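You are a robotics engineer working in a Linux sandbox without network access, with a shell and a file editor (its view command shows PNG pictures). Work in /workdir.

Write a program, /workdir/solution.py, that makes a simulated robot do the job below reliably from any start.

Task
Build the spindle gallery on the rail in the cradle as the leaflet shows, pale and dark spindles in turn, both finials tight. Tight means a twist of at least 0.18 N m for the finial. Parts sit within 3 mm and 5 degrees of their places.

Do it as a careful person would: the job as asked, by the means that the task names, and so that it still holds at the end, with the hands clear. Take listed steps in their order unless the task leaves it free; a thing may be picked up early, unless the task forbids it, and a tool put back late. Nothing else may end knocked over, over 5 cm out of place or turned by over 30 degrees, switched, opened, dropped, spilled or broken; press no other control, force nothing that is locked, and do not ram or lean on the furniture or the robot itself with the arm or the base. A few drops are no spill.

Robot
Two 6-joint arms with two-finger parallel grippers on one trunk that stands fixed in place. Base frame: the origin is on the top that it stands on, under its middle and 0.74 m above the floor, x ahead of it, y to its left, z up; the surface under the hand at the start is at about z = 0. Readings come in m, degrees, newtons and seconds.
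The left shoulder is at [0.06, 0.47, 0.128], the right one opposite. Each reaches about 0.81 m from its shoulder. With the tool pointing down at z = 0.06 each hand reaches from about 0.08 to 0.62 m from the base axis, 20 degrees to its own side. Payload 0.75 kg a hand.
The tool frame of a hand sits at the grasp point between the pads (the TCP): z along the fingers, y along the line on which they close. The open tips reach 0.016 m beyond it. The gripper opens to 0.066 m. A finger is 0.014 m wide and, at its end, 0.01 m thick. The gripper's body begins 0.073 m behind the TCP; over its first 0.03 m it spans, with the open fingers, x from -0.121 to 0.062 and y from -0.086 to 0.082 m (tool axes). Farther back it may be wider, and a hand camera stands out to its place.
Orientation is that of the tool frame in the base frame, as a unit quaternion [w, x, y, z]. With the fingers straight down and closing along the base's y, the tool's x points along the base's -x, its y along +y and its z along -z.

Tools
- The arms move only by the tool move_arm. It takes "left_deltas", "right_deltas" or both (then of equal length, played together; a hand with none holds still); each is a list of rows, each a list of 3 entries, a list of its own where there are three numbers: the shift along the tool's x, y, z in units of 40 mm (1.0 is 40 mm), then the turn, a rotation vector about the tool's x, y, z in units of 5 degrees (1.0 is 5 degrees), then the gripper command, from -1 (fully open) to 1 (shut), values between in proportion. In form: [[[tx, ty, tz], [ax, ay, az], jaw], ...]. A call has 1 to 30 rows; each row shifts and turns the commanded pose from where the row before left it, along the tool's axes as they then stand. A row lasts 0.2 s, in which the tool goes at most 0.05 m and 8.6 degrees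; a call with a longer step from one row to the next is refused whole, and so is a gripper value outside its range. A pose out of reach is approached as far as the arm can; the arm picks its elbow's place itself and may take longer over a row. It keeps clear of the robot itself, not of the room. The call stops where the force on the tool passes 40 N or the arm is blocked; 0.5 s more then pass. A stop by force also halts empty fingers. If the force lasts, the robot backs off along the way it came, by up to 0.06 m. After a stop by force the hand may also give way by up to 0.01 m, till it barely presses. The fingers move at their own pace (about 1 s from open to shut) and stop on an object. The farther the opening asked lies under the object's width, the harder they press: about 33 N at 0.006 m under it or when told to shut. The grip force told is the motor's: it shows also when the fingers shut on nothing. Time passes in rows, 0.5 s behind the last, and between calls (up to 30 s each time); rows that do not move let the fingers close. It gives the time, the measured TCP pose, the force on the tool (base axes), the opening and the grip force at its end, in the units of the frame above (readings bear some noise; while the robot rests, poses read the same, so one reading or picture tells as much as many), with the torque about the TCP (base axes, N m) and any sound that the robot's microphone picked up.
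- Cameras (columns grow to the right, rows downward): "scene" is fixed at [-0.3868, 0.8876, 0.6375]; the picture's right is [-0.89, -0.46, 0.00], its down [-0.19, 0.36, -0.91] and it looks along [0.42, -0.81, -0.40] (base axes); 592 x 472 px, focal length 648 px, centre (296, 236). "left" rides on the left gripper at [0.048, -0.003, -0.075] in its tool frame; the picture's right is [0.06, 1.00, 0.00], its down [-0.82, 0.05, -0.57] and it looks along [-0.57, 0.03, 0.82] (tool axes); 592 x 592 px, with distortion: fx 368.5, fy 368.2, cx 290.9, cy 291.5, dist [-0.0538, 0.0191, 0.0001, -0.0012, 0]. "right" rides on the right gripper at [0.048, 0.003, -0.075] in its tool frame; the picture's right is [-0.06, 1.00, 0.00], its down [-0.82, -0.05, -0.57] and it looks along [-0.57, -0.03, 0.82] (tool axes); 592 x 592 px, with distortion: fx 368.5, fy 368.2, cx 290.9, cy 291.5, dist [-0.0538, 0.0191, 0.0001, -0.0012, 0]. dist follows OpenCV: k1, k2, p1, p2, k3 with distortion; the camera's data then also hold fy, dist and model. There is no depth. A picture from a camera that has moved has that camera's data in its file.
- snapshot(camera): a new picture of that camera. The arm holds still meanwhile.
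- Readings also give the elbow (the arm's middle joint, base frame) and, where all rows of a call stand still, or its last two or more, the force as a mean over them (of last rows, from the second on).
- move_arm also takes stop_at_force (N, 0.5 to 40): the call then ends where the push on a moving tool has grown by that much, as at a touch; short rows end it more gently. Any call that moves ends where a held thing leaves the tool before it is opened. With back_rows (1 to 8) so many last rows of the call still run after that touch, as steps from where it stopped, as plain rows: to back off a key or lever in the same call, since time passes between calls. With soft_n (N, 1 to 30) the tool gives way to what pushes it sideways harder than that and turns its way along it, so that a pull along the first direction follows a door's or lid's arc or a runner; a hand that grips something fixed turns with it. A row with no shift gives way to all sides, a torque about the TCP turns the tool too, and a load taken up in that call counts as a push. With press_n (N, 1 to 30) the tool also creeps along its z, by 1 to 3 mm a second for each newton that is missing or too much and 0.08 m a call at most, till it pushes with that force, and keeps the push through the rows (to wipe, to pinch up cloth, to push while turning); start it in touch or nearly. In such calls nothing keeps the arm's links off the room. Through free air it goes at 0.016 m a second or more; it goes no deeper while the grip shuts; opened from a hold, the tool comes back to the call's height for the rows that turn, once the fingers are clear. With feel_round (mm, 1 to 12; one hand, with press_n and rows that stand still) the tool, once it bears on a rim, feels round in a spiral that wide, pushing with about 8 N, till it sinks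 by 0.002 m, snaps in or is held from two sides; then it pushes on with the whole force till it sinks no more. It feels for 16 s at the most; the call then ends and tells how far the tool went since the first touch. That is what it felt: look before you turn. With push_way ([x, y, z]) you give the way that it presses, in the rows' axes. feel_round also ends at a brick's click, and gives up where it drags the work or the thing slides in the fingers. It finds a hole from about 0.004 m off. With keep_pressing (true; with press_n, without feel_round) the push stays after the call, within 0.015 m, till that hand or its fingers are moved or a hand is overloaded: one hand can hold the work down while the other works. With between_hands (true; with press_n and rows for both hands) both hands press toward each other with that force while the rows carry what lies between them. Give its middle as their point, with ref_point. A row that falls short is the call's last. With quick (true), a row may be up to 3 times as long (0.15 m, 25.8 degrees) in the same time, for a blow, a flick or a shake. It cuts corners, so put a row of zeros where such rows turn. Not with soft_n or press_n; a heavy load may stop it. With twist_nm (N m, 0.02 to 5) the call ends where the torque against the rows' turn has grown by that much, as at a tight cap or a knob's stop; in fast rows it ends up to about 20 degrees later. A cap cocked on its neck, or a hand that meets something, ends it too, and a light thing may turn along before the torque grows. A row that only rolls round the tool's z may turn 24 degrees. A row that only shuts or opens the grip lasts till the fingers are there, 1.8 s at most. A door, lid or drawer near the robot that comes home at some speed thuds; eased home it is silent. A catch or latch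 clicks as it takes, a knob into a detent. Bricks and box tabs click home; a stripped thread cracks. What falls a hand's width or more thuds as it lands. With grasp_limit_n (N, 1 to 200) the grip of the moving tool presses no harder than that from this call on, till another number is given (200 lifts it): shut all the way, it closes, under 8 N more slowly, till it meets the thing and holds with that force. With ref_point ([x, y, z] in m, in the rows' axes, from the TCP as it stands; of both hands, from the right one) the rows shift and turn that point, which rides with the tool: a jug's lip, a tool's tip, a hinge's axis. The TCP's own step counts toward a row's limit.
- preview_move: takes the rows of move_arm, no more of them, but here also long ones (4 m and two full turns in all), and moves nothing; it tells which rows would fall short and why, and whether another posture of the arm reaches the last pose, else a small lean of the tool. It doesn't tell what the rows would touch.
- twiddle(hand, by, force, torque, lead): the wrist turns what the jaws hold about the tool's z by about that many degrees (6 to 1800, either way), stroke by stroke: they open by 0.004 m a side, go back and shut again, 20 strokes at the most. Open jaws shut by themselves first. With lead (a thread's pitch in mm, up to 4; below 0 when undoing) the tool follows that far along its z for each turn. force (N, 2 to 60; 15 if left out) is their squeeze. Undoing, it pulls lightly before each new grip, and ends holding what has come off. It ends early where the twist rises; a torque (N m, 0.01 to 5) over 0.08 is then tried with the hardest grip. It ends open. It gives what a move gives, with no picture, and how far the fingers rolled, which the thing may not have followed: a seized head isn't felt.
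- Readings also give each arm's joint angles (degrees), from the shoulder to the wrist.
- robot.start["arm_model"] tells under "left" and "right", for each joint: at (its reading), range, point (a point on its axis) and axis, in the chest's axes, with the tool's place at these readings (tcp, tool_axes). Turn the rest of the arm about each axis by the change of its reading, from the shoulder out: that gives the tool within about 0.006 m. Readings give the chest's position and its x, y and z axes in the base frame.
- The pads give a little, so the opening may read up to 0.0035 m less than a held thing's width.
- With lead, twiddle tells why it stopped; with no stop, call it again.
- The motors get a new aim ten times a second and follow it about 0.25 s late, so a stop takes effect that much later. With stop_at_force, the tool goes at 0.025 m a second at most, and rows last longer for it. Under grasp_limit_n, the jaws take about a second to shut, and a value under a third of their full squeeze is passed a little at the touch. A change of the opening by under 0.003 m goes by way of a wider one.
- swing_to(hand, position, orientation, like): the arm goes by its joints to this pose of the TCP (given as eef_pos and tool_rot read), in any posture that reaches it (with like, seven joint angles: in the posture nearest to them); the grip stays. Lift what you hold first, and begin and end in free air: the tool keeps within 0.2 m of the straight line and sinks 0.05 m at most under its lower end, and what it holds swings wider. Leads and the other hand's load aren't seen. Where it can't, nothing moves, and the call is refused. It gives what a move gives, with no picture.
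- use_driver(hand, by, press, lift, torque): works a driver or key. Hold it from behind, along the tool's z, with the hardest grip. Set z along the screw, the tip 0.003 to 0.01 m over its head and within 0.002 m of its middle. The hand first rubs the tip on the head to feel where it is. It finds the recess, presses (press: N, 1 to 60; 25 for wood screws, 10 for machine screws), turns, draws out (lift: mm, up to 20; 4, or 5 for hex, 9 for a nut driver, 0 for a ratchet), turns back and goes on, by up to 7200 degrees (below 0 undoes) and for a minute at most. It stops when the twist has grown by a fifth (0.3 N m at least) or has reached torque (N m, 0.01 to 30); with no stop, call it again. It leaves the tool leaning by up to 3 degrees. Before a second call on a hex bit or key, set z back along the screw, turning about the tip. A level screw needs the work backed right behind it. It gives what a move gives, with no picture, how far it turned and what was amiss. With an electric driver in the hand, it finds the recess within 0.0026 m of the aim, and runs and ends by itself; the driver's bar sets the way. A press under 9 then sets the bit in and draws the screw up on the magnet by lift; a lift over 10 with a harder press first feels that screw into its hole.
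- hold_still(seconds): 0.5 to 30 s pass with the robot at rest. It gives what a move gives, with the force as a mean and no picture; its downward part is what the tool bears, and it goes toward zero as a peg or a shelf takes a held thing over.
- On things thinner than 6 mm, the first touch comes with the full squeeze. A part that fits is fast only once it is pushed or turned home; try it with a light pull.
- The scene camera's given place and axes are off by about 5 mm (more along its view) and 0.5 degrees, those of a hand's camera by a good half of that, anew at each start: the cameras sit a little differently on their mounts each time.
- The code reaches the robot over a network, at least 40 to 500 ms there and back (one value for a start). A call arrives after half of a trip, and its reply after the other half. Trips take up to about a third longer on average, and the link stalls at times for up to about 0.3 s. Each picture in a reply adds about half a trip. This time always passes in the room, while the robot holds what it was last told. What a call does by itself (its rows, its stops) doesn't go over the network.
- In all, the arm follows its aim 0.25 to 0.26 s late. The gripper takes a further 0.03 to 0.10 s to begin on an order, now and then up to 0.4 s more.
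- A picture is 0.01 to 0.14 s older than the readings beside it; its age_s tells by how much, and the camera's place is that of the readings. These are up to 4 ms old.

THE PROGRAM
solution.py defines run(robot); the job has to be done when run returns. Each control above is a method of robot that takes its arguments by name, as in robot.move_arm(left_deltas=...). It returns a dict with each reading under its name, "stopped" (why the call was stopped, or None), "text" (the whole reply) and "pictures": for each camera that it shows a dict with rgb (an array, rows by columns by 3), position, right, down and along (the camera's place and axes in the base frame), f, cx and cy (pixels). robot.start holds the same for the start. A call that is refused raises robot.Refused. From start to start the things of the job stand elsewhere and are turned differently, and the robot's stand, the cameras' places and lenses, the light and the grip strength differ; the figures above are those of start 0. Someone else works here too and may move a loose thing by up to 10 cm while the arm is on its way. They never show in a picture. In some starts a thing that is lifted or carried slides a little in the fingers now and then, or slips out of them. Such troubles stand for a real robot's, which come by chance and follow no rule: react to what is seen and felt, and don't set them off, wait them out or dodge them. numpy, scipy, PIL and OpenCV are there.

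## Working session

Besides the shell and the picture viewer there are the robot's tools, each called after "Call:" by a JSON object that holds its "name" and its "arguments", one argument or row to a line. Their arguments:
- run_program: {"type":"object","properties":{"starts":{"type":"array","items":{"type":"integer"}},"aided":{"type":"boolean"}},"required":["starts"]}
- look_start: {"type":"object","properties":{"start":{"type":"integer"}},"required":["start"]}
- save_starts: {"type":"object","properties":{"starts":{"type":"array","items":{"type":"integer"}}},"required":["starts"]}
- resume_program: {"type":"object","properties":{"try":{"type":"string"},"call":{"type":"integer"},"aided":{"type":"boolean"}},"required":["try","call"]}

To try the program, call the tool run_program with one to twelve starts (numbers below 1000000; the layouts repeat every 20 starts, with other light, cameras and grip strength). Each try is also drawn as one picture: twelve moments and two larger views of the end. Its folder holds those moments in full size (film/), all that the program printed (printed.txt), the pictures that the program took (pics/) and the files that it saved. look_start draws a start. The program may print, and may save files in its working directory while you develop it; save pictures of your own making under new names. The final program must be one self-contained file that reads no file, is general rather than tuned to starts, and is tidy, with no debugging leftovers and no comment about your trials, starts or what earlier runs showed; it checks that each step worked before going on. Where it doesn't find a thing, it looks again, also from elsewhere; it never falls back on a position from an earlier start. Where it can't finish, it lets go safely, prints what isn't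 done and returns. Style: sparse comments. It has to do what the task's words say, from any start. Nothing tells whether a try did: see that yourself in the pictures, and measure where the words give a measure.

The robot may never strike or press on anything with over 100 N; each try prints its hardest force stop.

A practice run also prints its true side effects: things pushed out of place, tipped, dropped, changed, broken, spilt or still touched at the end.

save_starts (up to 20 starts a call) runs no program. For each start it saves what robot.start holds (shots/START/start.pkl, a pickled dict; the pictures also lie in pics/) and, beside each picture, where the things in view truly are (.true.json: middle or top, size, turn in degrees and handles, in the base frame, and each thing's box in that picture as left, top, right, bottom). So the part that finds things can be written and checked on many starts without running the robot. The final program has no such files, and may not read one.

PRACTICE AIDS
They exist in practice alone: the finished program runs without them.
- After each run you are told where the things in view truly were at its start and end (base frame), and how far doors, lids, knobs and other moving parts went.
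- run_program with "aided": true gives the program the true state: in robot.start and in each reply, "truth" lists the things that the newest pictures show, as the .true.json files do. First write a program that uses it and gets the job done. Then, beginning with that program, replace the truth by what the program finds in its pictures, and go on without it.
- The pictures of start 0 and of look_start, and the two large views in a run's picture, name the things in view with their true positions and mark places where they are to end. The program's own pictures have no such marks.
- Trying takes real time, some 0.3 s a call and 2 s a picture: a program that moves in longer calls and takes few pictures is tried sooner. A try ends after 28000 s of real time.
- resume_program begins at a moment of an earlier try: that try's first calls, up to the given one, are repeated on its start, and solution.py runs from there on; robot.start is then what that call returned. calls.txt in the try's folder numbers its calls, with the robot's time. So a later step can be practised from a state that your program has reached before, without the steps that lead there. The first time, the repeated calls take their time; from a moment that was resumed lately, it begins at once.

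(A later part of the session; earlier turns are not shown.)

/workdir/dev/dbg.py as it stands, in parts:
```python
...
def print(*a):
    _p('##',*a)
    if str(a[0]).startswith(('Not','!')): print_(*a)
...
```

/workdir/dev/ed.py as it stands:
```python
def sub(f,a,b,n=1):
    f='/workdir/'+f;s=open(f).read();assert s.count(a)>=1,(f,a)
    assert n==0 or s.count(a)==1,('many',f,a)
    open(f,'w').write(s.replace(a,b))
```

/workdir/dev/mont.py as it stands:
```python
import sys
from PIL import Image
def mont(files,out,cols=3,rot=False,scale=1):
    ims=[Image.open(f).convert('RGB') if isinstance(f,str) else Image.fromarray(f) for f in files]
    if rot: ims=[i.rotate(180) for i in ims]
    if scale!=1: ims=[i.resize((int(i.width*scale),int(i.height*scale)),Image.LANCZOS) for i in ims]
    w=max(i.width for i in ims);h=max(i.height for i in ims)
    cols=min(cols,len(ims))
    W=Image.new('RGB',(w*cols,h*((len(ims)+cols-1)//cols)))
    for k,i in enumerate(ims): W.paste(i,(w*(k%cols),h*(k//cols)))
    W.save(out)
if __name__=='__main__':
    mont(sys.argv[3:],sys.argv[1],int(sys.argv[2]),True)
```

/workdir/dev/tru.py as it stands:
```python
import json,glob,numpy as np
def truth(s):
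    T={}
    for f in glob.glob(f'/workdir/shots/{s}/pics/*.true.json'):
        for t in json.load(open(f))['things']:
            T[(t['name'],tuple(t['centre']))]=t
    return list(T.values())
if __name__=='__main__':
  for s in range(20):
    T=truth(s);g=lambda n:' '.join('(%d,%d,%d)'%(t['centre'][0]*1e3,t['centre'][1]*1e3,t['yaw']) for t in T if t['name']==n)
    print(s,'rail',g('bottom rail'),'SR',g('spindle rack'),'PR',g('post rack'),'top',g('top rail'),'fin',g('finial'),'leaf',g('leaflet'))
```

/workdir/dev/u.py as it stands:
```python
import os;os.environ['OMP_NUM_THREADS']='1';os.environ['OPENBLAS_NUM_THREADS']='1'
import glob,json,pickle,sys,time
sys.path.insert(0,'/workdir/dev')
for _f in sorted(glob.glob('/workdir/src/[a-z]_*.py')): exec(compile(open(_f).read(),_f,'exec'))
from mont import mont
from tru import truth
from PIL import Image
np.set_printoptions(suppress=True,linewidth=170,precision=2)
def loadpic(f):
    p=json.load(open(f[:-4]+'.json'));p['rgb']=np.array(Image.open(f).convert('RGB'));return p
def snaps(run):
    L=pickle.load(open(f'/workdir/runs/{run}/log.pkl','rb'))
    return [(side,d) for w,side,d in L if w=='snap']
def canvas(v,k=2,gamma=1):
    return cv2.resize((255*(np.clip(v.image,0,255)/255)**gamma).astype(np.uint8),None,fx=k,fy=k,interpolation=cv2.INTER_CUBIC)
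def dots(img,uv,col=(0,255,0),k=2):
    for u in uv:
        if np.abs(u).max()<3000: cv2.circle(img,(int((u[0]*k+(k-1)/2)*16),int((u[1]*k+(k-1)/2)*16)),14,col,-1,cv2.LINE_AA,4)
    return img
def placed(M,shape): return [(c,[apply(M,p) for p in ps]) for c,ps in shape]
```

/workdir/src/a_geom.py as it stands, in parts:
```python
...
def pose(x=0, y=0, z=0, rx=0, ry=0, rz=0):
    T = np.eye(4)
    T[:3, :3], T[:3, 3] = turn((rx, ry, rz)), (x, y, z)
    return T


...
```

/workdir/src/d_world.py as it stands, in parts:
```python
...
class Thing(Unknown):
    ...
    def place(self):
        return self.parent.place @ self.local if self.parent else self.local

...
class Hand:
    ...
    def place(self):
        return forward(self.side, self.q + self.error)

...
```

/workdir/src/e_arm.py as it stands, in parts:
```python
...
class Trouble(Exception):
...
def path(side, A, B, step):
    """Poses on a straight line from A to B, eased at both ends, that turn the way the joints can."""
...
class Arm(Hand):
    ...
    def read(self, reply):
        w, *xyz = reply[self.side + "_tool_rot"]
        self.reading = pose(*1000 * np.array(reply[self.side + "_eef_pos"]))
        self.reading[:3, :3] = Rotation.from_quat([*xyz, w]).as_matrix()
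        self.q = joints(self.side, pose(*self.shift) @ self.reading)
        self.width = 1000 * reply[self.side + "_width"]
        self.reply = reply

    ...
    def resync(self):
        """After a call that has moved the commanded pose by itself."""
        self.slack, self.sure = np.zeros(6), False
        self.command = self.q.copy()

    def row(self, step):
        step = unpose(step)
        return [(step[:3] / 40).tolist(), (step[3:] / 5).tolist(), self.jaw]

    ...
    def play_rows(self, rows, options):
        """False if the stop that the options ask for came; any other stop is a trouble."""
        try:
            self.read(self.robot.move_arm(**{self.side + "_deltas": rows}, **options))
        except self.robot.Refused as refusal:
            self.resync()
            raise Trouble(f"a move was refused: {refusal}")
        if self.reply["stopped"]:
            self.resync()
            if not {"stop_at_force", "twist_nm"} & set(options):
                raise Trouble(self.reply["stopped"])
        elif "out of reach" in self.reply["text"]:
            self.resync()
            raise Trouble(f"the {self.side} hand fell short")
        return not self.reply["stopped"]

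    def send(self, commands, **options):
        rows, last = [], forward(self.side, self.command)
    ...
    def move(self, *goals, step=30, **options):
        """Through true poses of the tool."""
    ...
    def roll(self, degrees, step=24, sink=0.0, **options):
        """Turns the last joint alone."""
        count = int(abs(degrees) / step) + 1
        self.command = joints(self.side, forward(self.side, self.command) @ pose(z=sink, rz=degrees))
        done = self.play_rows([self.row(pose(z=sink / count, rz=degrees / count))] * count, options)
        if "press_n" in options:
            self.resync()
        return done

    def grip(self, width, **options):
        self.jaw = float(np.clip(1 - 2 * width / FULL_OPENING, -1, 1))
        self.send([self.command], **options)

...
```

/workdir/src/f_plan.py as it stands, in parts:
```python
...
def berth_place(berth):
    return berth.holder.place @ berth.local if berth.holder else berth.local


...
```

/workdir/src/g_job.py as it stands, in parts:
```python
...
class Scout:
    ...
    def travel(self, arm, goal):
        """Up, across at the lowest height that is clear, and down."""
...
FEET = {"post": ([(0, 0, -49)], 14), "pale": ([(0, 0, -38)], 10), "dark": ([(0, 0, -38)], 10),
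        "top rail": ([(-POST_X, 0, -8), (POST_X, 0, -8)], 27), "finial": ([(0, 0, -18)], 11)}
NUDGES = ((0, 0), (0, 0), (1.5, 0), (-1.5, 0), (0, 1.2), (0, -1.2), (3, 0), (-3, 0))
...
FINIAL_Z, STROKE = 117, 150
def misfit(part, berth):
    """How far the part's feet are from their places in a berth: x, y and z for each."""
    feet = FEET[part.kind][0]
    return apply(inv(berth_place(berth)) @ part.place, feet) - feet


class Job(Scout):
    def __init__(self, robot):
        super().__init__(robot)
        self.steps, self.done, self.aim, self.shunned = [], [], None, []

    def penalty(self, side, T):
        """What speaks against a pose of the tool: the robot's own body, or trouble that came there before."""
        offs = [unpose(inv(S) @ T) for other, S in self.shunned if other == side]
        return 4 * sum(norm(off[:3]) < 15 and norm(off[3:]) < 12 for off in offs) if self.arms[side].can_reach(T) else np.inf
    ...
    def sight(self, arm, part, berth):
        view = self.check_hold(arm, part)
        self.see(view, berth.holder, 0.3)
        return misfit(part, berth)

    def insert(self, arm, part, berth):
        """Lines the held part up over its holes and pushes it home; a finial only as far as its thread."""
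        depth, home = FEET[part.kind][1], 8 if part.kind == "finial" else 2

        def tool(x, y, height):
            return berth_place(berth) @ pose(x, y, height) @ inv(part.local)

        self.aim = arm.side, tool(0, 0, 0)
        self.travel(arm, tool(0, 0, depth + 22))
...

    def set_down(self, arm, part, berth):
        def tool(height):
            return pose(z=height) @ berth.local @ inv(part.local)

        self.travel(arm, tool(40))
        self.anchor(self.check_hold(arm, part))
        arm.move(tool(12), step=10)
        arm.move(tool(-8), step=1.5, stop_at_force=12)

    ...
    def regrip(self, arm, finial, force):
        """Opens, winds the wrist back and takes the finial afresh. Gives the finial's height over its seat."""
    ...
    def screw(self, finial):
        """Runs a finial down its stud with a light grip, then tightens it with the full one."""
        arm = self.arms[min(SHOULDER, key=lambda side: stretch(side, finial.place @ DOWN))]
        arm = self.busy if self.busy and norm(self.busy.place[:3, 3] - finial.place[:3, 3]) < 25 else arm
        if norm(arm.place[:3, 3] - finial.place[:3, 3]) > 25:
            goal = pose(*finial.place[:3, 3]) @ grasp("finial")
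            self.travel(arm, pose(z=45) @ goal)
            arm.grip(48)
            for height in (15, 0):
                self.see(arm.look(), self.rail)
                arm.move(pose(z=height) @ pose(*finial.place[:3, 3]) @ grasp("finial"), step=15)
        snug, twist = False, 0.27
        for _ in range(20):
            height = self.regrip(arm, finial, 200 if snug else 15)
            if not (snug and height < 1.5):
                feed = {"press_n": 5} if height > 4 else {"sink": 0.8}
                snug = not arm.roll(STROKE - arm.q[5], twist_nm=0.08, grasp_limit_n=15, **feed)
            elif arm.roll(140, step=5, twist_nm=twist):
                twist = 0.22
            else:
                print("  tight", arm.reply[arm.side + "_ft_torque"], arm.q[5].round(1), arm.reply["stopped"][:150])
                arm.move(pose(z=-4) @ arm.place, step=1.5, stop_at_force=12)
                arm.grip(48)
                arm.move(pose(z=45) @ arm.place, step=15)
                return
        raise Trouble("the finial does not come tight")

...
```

```bash
cd /workdir && python dev/mont.py /tmp/a.png 3 2>/dev/null; python - <<'E'
import sys; sys.path.insert(0,'dev')
from mont import mont
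r='runs/016_start66/'
mont([r+'v166.jpg',r+'v173.jpg'],'/tmp/a.png',2,False,0.6)
E
ls runs/016_start66/film; grep -n "" runs/016_start66/printed.txt | tail -20
```

```text
00_0s.png
01_29s.png
02_74s.png
03_123s.png
04_162s.png
05_205s.png
06_266s.png
07_332s.png
08_414s.png
09_571s.png
10_709s.png
11_835s.png
1:! shifted 25 post held 0.84 [-0.4 -0.1  0.2 -0.2  3.3 -0.2]
2:! retry pale [[0.5, 0.1, 5.7]]
3:! shifted 150 finial held 0.8 [-0.2  0.   2.9 -0.2  1.3  0. ]
4:! Trouble: the rail is not where it was expected
5:! Trouble: the rail is not where it was expected
6:! shifted 177 finial held 0.84 [-0.2 -0.1  0.6 -0.6  4.1 -0. ]
7:! shifted 178 finial held 0.8 [-0.3  0.   0.5 -1.   6.2 -0. ]
8:! shifted 179 finial held 0.69 [-1.7 -0.1  3.  -0.5  5.8 -0. ]
9:! shifted 180 finial held 0.68 [-1.8 -0.3  6.2 -0.7  4.7  0. ]
10:! Trouble: the rail is not where it was expected
11:! Trouble: there is no place to leave the finial
12:! Trouble: there is no place to leave the finial
13:! Trouble: there is no place to leave the finial
14:! Trouble: there is no place to leave the finial
15:! Trouble: there is no place to leave the finial
16:! Trouble: there is no place to leave the finial
17:Not done: finial
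18:real 1687 cpu 129 looks 186
```

```bash
cd /workdir && grep -rh -o "the commanded pose now lies.*" runs/00*/printed.txt runs/00*/*.txt 2>/dev/null | cut -c1-300 | sed 's/[0-9]\+\.\?[0-9]*/N/g' | sort | uniq -c | sort -rn | head -5; grep -n -B12 -A14 "left the tool" runs/016_start67/dbg.txt | cut -c1-200 | head -60
```

```text
      3 the commanded pose now lies on the row's li
571-   fit 117 top rail  1.0 [1. 1.] 232 step [ 0.81  0.08  0.12  0.07 -0.17 -0.02] sd [1.06 0.06 0.28 0.38 0.22 0.04]
572-   send l 2  -> [381.3  55.8  32.6] F [0.4, -1.7, 2.3] w 41.5 
573-look 118 left t 389.2 at [381.7  55.5  32.5] w 41.5
574-   fit 118 top rail  1.0 [1. 1.] 254 step [-0.25  0.71  0.12  0.01 -0.1  -0.05] sd [0.99 0.05 0.18 0.37 0.16 0.04]
575-   send l 1  -> [384.   58.2  20.2] F [1.2, -2.4, 2.1] w 41.5 
576-look 119 left t 390.3 at [384.5  58.4  20.1] w 41.5
577-   fit 119 top rail  1.0 [1. 1.] 268 step [-0.01  0.06  0.13 -0.02 -0.02 -0.  ] sd [0.96 0.05 0.14 0.36 0.13 0.03]
578-   send l 1 {'grasp_limit_n': 200} -> [383.9  58.9  18.1] F [-1.7, 0.5, 4.6] w 23.0 
579-   send l 3  -> [384.   59.9  35.5] F [-1.2, 1.3, -3.7] w 23.0 
580-   send l 3  -> [382.9  61.6  70.6] F [-1.4, 1.5, -3.9] w 23.0 
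581-look 120 left t 394.1 at [382.9  61.3  70.8] w 23.0
582-   fit 120 top rail held 1.0 [1. 1.] 270 step [ 0.98 -0.01 -0.03 -0.44  0.28  0.46] sd [1.02 0.16 0.19 1.35 0.14 0.03] local [  1.21  -0.01 -10.17  -0.35   0.34   0.18]
583:## ! Trouble: stopped in row 7 (left hand): the held thing left the tool; the commanded pose is now the measured one
584-   send l 1  -> [369.3  58.8 153.9] F [-1.6, 1.2, -0.4] w 10.1 
585-   send l 4  -> [370.6  58.4 205.8] F [-7.5, 9.4, -5.5] w 10.1 
586-   send l 21  -> [263.6 122.8 307.4] F [4.6, -7.2, 5.9] w 10.1 
587-   send l 1  -> [263.7 122.4 307. ] F [-0.8, 1.6, -1.1] w 65.5 
588-look 121 left t 406.8 at [264.2 121.8 307.2] w 65.5
589-   fit 121 rail  0.88 [0.88 0.78] 917 step [ 2.1  -0.62 -0.42  0.01 -0.2   0.03] sd [0.28 0.19 0.69 0.14 0.13 0.07]
590-   send l 3  -> [278.2 158.5 299. ] F [3.5, -7.1, 4.8] w 65.5 
591-look 122 left t 408.8 at [278.5 158.6 298.9] w 65.5
592-   fit 122 rail  0.8 [0.8  0.72] 706 step [ 0.18  0.29 -0.06 -0.   -0.03  0.03] sd [0.29 0.18 0.64 0.13 0.14 0.08]
593-   fit 122 top rail  1.0 [1. 1.] 217 step [ 1.44  1.09 -0.26  0.08  0.04 -1.32] sd [0.43 0.27 0.59 0.22 0.2  0.11]
594-locate top rail True [383.4  63.5   8. ] -93.3
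595-## top rail left 3.7 lean 0 [ 0.  0. 91.]
596-   send l 22  -> [386.2  85.2 142.2] F [2.0, -1.9, 2.1] w 65.5 
597-   send l 1  -> [385.6  85.6 137.4] F [-4.6, 6.2, -1.8] w 41.9 
```

```bash
cd /workdir && for f in runs/016_start*/dbg.txt; do echo == $f; awk '/^## (post|pale|dark|top|finial) (left|right)/{k=$2} /pushed/{sub(/##   pushed /,""); s=s" | "$0} /confirm|retry|finial at/{ if(s!="" && (gsub(/\|/,"|",s)>1 && k!="top" || $0~/retry/)) print k, s, ($0~/retry/?"RETRY":""); s=""}' $f; done | cut -c1-200
```

```text
== runs/016_start44/dbg.txt
dark  | [[-0.1, 0.0, 4.0]] False | [[0.2, 0.5, 1.2]] True 
dark  | [[0.4, 0.0, 17.5], [0.4, 0.2, 17.9]] True | [[1.1, -0.5, -1.1], [1.1, -1.2, -0.9]] True 
== runs/016_start48/dbg.txt
dark  | [[1.0, 0.6, 16.8], [1.0, 0.0, 16.1]] True | [[2.2, -0.1, -0.8], [2.2, -0.4, -1.5]] True 
== runs/016_start49/dbg.txt
pale  | [[-0.0, -0.5, 6.1]] False | [[0.3, 0.3, 2.7]] True RETRY
dark  | [[-0.2, -0.4, 5.2]] False | [[0.4, 0.3, 0.8]] True 
dark  | [[-0.3, 0.1, 17.5], [-0.3, 0.3, 17.5]] True | [[-0.0, 0.2, -0.9], [-0.0, 0.5, -0.6]] True 
== runs/016_start50/dbg.txt
dark  | [[0.8, 0.6, 19.7], [0.8, -0.1, 21.8]] True | [[2.6, 0.4, -0.1], [2.6, 0.3, 0.2]] True 
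== runs/016_start51/dbg.txt
pale  | [[-0.8, -0.5, 2.0]] False | [[-0.7, -0.3, 3.5]] True RETRY
pale  | [[-0.7, 0.0, 1.8]] False | [[-0.5, 0.3, 2.9]] True RETRY
pale  | [[-0.7, 0.1, 2.0]] False | [[-0.2, 0.3, 3.0]] True RETRY
pale  | [[-0.7, -0.4, 2.0]] False | [[-0.8, 0.2, 2.4]] True RETRY
pale  | [[-0.1, 0.3, 1.7]] False | [[0.0, 0.4, 2.7]] True RETRY
pale  | [[-0.5, -0.2, 2.1]] False | [[-0.1, 0.4, 2.3]] False | [[-0.0, 0.2, 2.1]] True RETRY
pale  | [[2.7, -0.4, 13.9]] True RETRY
pale  | [[-0.9, 0.1, 2.2]] False | [[-0.4, 0.6, 4.4]] True RETRY
pale  | [[3.6, -2.4, 10.9]] False RETRY
pale  | [[-0.9, -0.6, 6.5]] False | [[-0.5, -0.4, 9.5]] False RETRY
pale  | [[2.2, 0.1, 19.0]] True RETRY
== runs/016_start60/dbg.txt
dark  | [[-0.4, -0.7, 26.0], [-0.7, -0.6, 14.5]] True RETRY
dark  | [[-0.2, 0.7, 20.6], [-0.2, 0.4, 20.7]] True | [[0.2, 0.7, -0.4], [0.2, 0.8, -0.6]] True 
== runs/016_start62/dbg.txt
post  | [[-1.3, -2.1, 12.8]] False RETRY
pale  | [[-0.5, -0.5, 4.6]] False | [[1.7, 1.5, 8.4]] True RETRY
dark  | [[-0.7, -0.8, 18.9], [-0.7, -0.8, 19.0]] True | [[0.7, 0.3, -1.4], [0.7, -0.3, -1.1]] True 
== runs/016_start66/dbg.txt
pale  | [[0.1, -0.2, 2.8]] False | [[0.5, 0.1, 5.7]] True RETRY
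dark  | [[0.4, 0.8, 19.2], [0.4, 0.8, 19.0]] True | [[1.2, -0.6, -1.1], [1.2, -0.2, -0.9]] True 
== runs/016_start67/dbg.txt
pale  | [[-0.1, -0.4, 5.2]] False | [[4.8, 1.5, 9.8]] True RETRY
dark  | [[3.3, -0.2, 17.9], [3.2, -0.5, 22.2]] True | [[3.1, 0.9, 9.2], [3.0, 0.4, 13.8]] False | [[2.0, 2.5, 1.2], [1.9, 1.9, 5.7]] True RETRY
dark  | [[-2.8, -0.5, 25.7], [-2.8, -0.2, 23.6]] False RETRY
dark  | [[6.1, 0.7, 19.4], [6.1, 0.9, 24.7]] True RETRY
dark  | [[-1.4, -0.6, 28.0], [-1.4, -0.7, 30.8]] False | [[0.9, 0.8, 27.7], [0.9, -0.6, 31.1]] True RETRY
dark  | [[7.6, 0.9, 19.1], [7.6, 0.4, 21.1]] True RETRY
dark  | [[3.7, -0.9, 17.5], [3.7, -0.6, 22.1]] True | [[4.0, -0.8, 1.5], [4.0, -1.9, 3.3]] False | [[2.0, 1.9, 7.3], [1.9, 0.2, 9.5]] True RETRY
dark  | [[3.5, 0.2, 18.5], [3.5, 0.3, 19.3]] True | [[-0.6, 0.7, -0.3], [-0.6, 1.4, -0.4]] True 
== runs/016_start74/dbg.txt
pale  | [[-0.3, -0.2, 2.7]] False | [[4.8, -1.4, 9.9]] True RETRY
dark  | [[1.2, -0.7, 17.2], [1.2, -0.7, 18.7]] True | [[-0.6, -1.0, 2.6], [-0.6, -0.9, 0.3]] False | [[1.5, 2.5, 3.8], [1.5, 2.1, 8.0]] True RETRY
dark  | [[-0.5, 0.1, 18.2], [-0.5, 0.3, 18.1]] True | [[-1.4, -1.2, 0.9], [-1.4, -0.7, 0.2]] False 
```

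```bash
cd /workdir && cp -r src /tmp/src_016 && cat dev/ed.py && python - <<'E'
exec(open('dev/ed.py').read())
sub('e_arm.py','''            if not {"stop_at_force", "twist_nm"} & set(options):
''','''            if "left the tool" in self.reply["stopped"] or not {"stop_at_force", "twist_nm"} & set(options):
''')
sub('e_arm.py','''        done = self.play_rows([self.row(pose(z=sink / count, rz=degrees / count))] * count, options)
        if "press_n" in options:
            self.resync()
        return done
''','''        return self.play_rows([self.row(pose(z=sink / count, rz=degrees / count))] * count, options)

    def press(self, force):
        """Creeps straight down till the tool bears on its work with that force."""
        self.play_rows([self.row(pose())] * 8, {"press_n": force, "push_way": (-self.place[2, :3]).tolist()})
''')
sub('e_arm.py','''            raise Trouble(f"the {self.side} hand fell short")
''','''            raise Trouble(f"the {self.side} hand fell short")
        elif "press_n" in options:
            self.resync()
''')
s=open('src/g_job.py').read()
a=s.index('    def insert(self'); b=s.index('    def set_down(self')
s=s[:a]+'''    def line_up(self, arm, part, berth, nudge, heights):
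        for height in heights:
            arm.move(carrier(part, berth, *nudge, height), step=10)
            off = self.sight(arm, part, berth)
            print("  hover", off.round(1).tolist())
            if height < heights[0] and norm(off[:, :2] - nudge, axis=1).max() < 0.9:
                break

    def push(self, arm, part, berth, nudge, height, enough):
        """Lowers the held part till it meets something. Gives the heights of its feet over their seats."""
        arrived = arm.move(carrier(part, berth, *nudge, height), step=1.5, stop_at_force=14)
        off = self.sight(arm, part, berth)
        print("  pushed", off.round(1).tolist(), arrived)
        if off[:, 2].max() > enough and (height < 0 or not arrived):  # the joints' friction alone can end a guarded move
            arm.press(5)
            off = self.sight(arm, part, berth)
            print("  pressed", off.round(1).tolist())
        return off[:, 2]

    def insert(self, arm, part, berth):
        """Lines the held part up over its holes and pushes it home; a finial only as far as its thread."""
        depth = FEET[part.kind][1]
        self.aim = arm.side, carrier(part, berth)
        self.travel(arm, carrier(part, berth, z=depth + 22))
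        for nudge in NUDGES:
            self.sight(arm, part, berth)
            for y in (35, -35) if part is self.top else ():  # it hides the gallery from straight above
                arm.move(carrier(part, berth, 0, y, depth + 18), step=15)
                self.sight(arm, part, berth)
            self.line_up(arm, part, berth, nudge, depth + np.array([10, 5, 4, 4, 4]))
            if part is self.top:
                heights = self.push(arm, part, berth, nudge, depth - 8, depth - 3)
            else:
                heights = self.push(arm, part, berth, nudge, -4, 7 if part.kind == "finial" else 1.2)
            if heights.max() < depth - 3:
                break
            print("! retry", part.kind, heights.round(1).tolist())
            arm.move(pose(z=depth + 18 - heights.mean()) @ arm.place, step=8)
        else:
            raise Trouble(f"the {part.kind} does not go into its seat")
        if part is self.top and heights.min() > 12:  # it is on the studs; the spindles' tenons come next
            if abs(misfit(part, berth)[:, :2]).max() > 1.5:
                self.line_up(arm, part, berth, (0, 0), (17, 15))
            self.push(arm, part, berth, (0, 0), -4, 1.2)

'''+s[b:]
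s=s.replace('''class Job(Scout):''','''def carrier(part, berth, x=0, y=0, z=0):
    """The pose of the tool that holds the part at that offset from a berth."""
    return berth_place(berth) @ pose(x, y, z) @ inv(part.local)


class Job(Scout):''')
a=s.index('        snug, twist = False, 0.27'); b=s.index('        raise Trouble("the finial does not come tight")')
s=s[:a]+'''        snug, strokes = False, 0
        for _ in range(24):
            height = self.regrip(arm, finial, 200 if snug else 15)
            if not (snug and height < 1.5):
                feed = {"press_n": 5} if height > 4 else {"sink": 0.8}
                snug = not arm.roll(STROKE - arm.q[5], twist_nm=0.08, grasp_limit_n=15, **feed)
            elif arm.roll(49, step=5, twist_nm=max(0.25 - 0.02 * strokes, 0.19)):  # slipping pads creep off in long strokes
                strokes += 1
            else:
                print("  tight", arm.reply[arm.side + "_ft_torque"], arm.q[5].round(1), arm.reply["stopped"][:150])
                arm.press(5)
                arm.grip(48)
                arm.move(pose(z=45) @ arm.place, step=15)
                return
'''+s[b:]
open('src/g_job.py','w').write(s)
E
```

```text
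def sub(f,a,b,n=1):
    f='/workdir/'+f;s=open(f).read();assert s.count(a)>=1,(f,a)
    assert n==0 or s.count(a)==1,('many',f,a)
    open(f,'w').write(s.replace(a,b))Traceback (most recent call last):
  File "<stdin>", line 2, in <module>
  File "<string>", line 2, in sub
FileNotFoundError: [Errno 2] No such file or directory: '/workdir/e_arm.py'
```

```bash
cd /workdir && grep -n "spindle rack" runs/016_start51/dbg.txt | sed -n 3,9p | cut -c1-100; grep -n "spindle rack" runs/016_start66/dbg.txt | sed -n 3,9p | cut -c1-100;  ls runs/016_start51/pics | head -30 | tr '\n' ' '; cat dev/st.py
```

```text
71:   fit 16 spindle rack  0.8 [0.8  0.97] 124 step [-0.88 -0.12  0.61 -0.09  0.14  0.22] sd [0.13 0
72:   fit 16 spindle rack  0.8 [0.8  0.97] 124 step [-0.88 -0.12  0.61 -0.12  0.14  0.23] sd [0.13 0
183:   fit 40 spindle rack  0.99 [0.99 0.99] 381 step [ 0.97 -1.56  3.64  0.39 -0.44 -0.29] sd [0.19
186:   fit 41 spindle rack  0.95 [0.95 0.93] 460 step [ 0.87  0.81  0.82  0.04 -0.01  0.05] sd [0.12
189:   fit 42 spindle rack  0.91 [0.91 0.9 ] 449 step [0.12 0.66 0.07 0.05 0.02 0.14] sd [0.1  0.08 
192:   fit 43 spindle rack  0.89 [0.89 0.88] 482 step [ 0.18  0.15 -0.21  0.01  0.06  0.03] sd [0.09
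233:   fit 50 spindle rack  0.95 [0.95 0.93] 410 step [-2.91  0.48  0.47  0.1   0.29 -0.84] sd [0.14
72:   fit 16 spindle rack  0.87 [0.87 0.98] 115 step [-0.16  1.37  0.46 -0.13  0.11 -0.04] sd [0.13 
173:   fit 37 spindle rack  0.99 [0.99 1.  ] 323 step [-4.25 -2.85  0.98  0.29  0.72  0.09] sd [0.18
176:   fit 38 spindle rack  0.99 [0.99 0.99] 356 step [-1.61 -0.37  0.26 -0.08  0.2   0.08] sd [0.13
179:   fit 39 spindle rack  0.99 [0.99 0.99] 326 step [-0.8  -0.36 -0.32 -0.03  0.08 -0.02] sd [0.12
182:   fit 40 spindle rack  0.97 [0.97 0.99] 348 step [-0.24  0.09  0.03 -0.02  0.07  0.05] sd [0.1 
237:   fit 48 spindle rack  1.0 [1. 1.] 413 step [ 0.04 -0.67  1.27 -0.31  0.24  0.32] sd [0.12 0.11
240:   fit 49 spindle rack  0.98 [0.98 0.99] 450 step [-0.63 -0.11  0.14 -0.04 -0.    0.03] sd [0.08
000_left.json 000_left.png 000_right.json 000_right.png 000_scene.json 000_scene.png 006_right.json 006_right.png 009_right.json 009_right.png 011_right.json 011_right.png 014_right.json 014_right.png 018_left.json 018_left.png 020_left.json 020_left.png 023_left.json 023_left.png 025_left.json 025_left.png 029_right.json 029_right.png 033_left.json 033_left.png 038_right.json 038_right.png 041_right.json 041_right.png exec(open('/workdir/dev/u.py').read())
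def restore(run,n):
    x,P,things,q,width,side=pickle.load(open(f'/workdir/runs/{run}/st{n:03d}.pkl','rb'))
    W=World();H={s:Hand(W,s) for s in SHOULDER}
    for k,p,b in things: Thing(W,k)
    for t,(k,p,b) in zip(W.things,things): t.parent=H[p] if isinstance(p,str) else None if p is None else W.things[p];t.base=b
    W.x,W.P=x,P
    f=sorted(g for g in glob.glob(f'/workdir/runs/{run}/pics/*.png') if '/000_' not in g)[n-1]
    v=View(side,loadpic(f),width);H[side].q=H[side].last_seen=v.q;v.camera=H[side].camera(v);v.n=n
    return W,v
```

```bash
cd /workdir && python - <<'E'
import sys; sys.path.insert(0,'dev')
from mont import mont
mont(['runs/016_start51/v040.jpg','runs/016_start66/v048.jpg'],'/tmp/a.png',2,False,0.62)
E
cat dev/u.py
```

```text
import os;os.environ['OMP_NUM_THREADS']='1';os.environ['OPENBLAS_NUM_THREADS']='1'
import glob,json,pickle,sys,time
sys.path.insert(0,'/workdir/dev')
for _f in sorted(glob.glob('/workdir/src/[a-z]_*.py')): exec(compile(open(_f).read(),_f,'exec'))
from mont import mont
from tru import truth
from PIL import Image
np.set_printoptions(suppress=True,linewidth=170,precision=2)
def loadpic(f):
    p=json.load(open(f[:-4]+'.json'));p['rgb']=np.array(Image.open(f).convert('RGB'));return p
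def snaps(run):
    L=pickle.load(open(f'/workdir/runs/{run}/log.pkl','rb'))
    return [(side,d) for w,side,d in L if w=='snap']
def canvas(v,k=2,gamma=1):
    return cv2.resize((255*(np.clip(v.image,0,255)/255)**gamma).astype(np.uint8),None,fx=k,fy=k,interpolation=cv2.INTER_CUBIC)
def dots(img,uv,col=(0,255,0),k=2):
    for u in uv:
        if np.abs(u).max()<3000: cv2.circle(img,(int((u[0]*k+(k-1)/2)*16),int((u[1]*k+(k-1)/2)*16)),14,col,-1,cv2.LINE_AA,4)
    return img
def placed(M,shape): return [(c,[apply(M,p) for p in ps]) for c,ps in shape]
```

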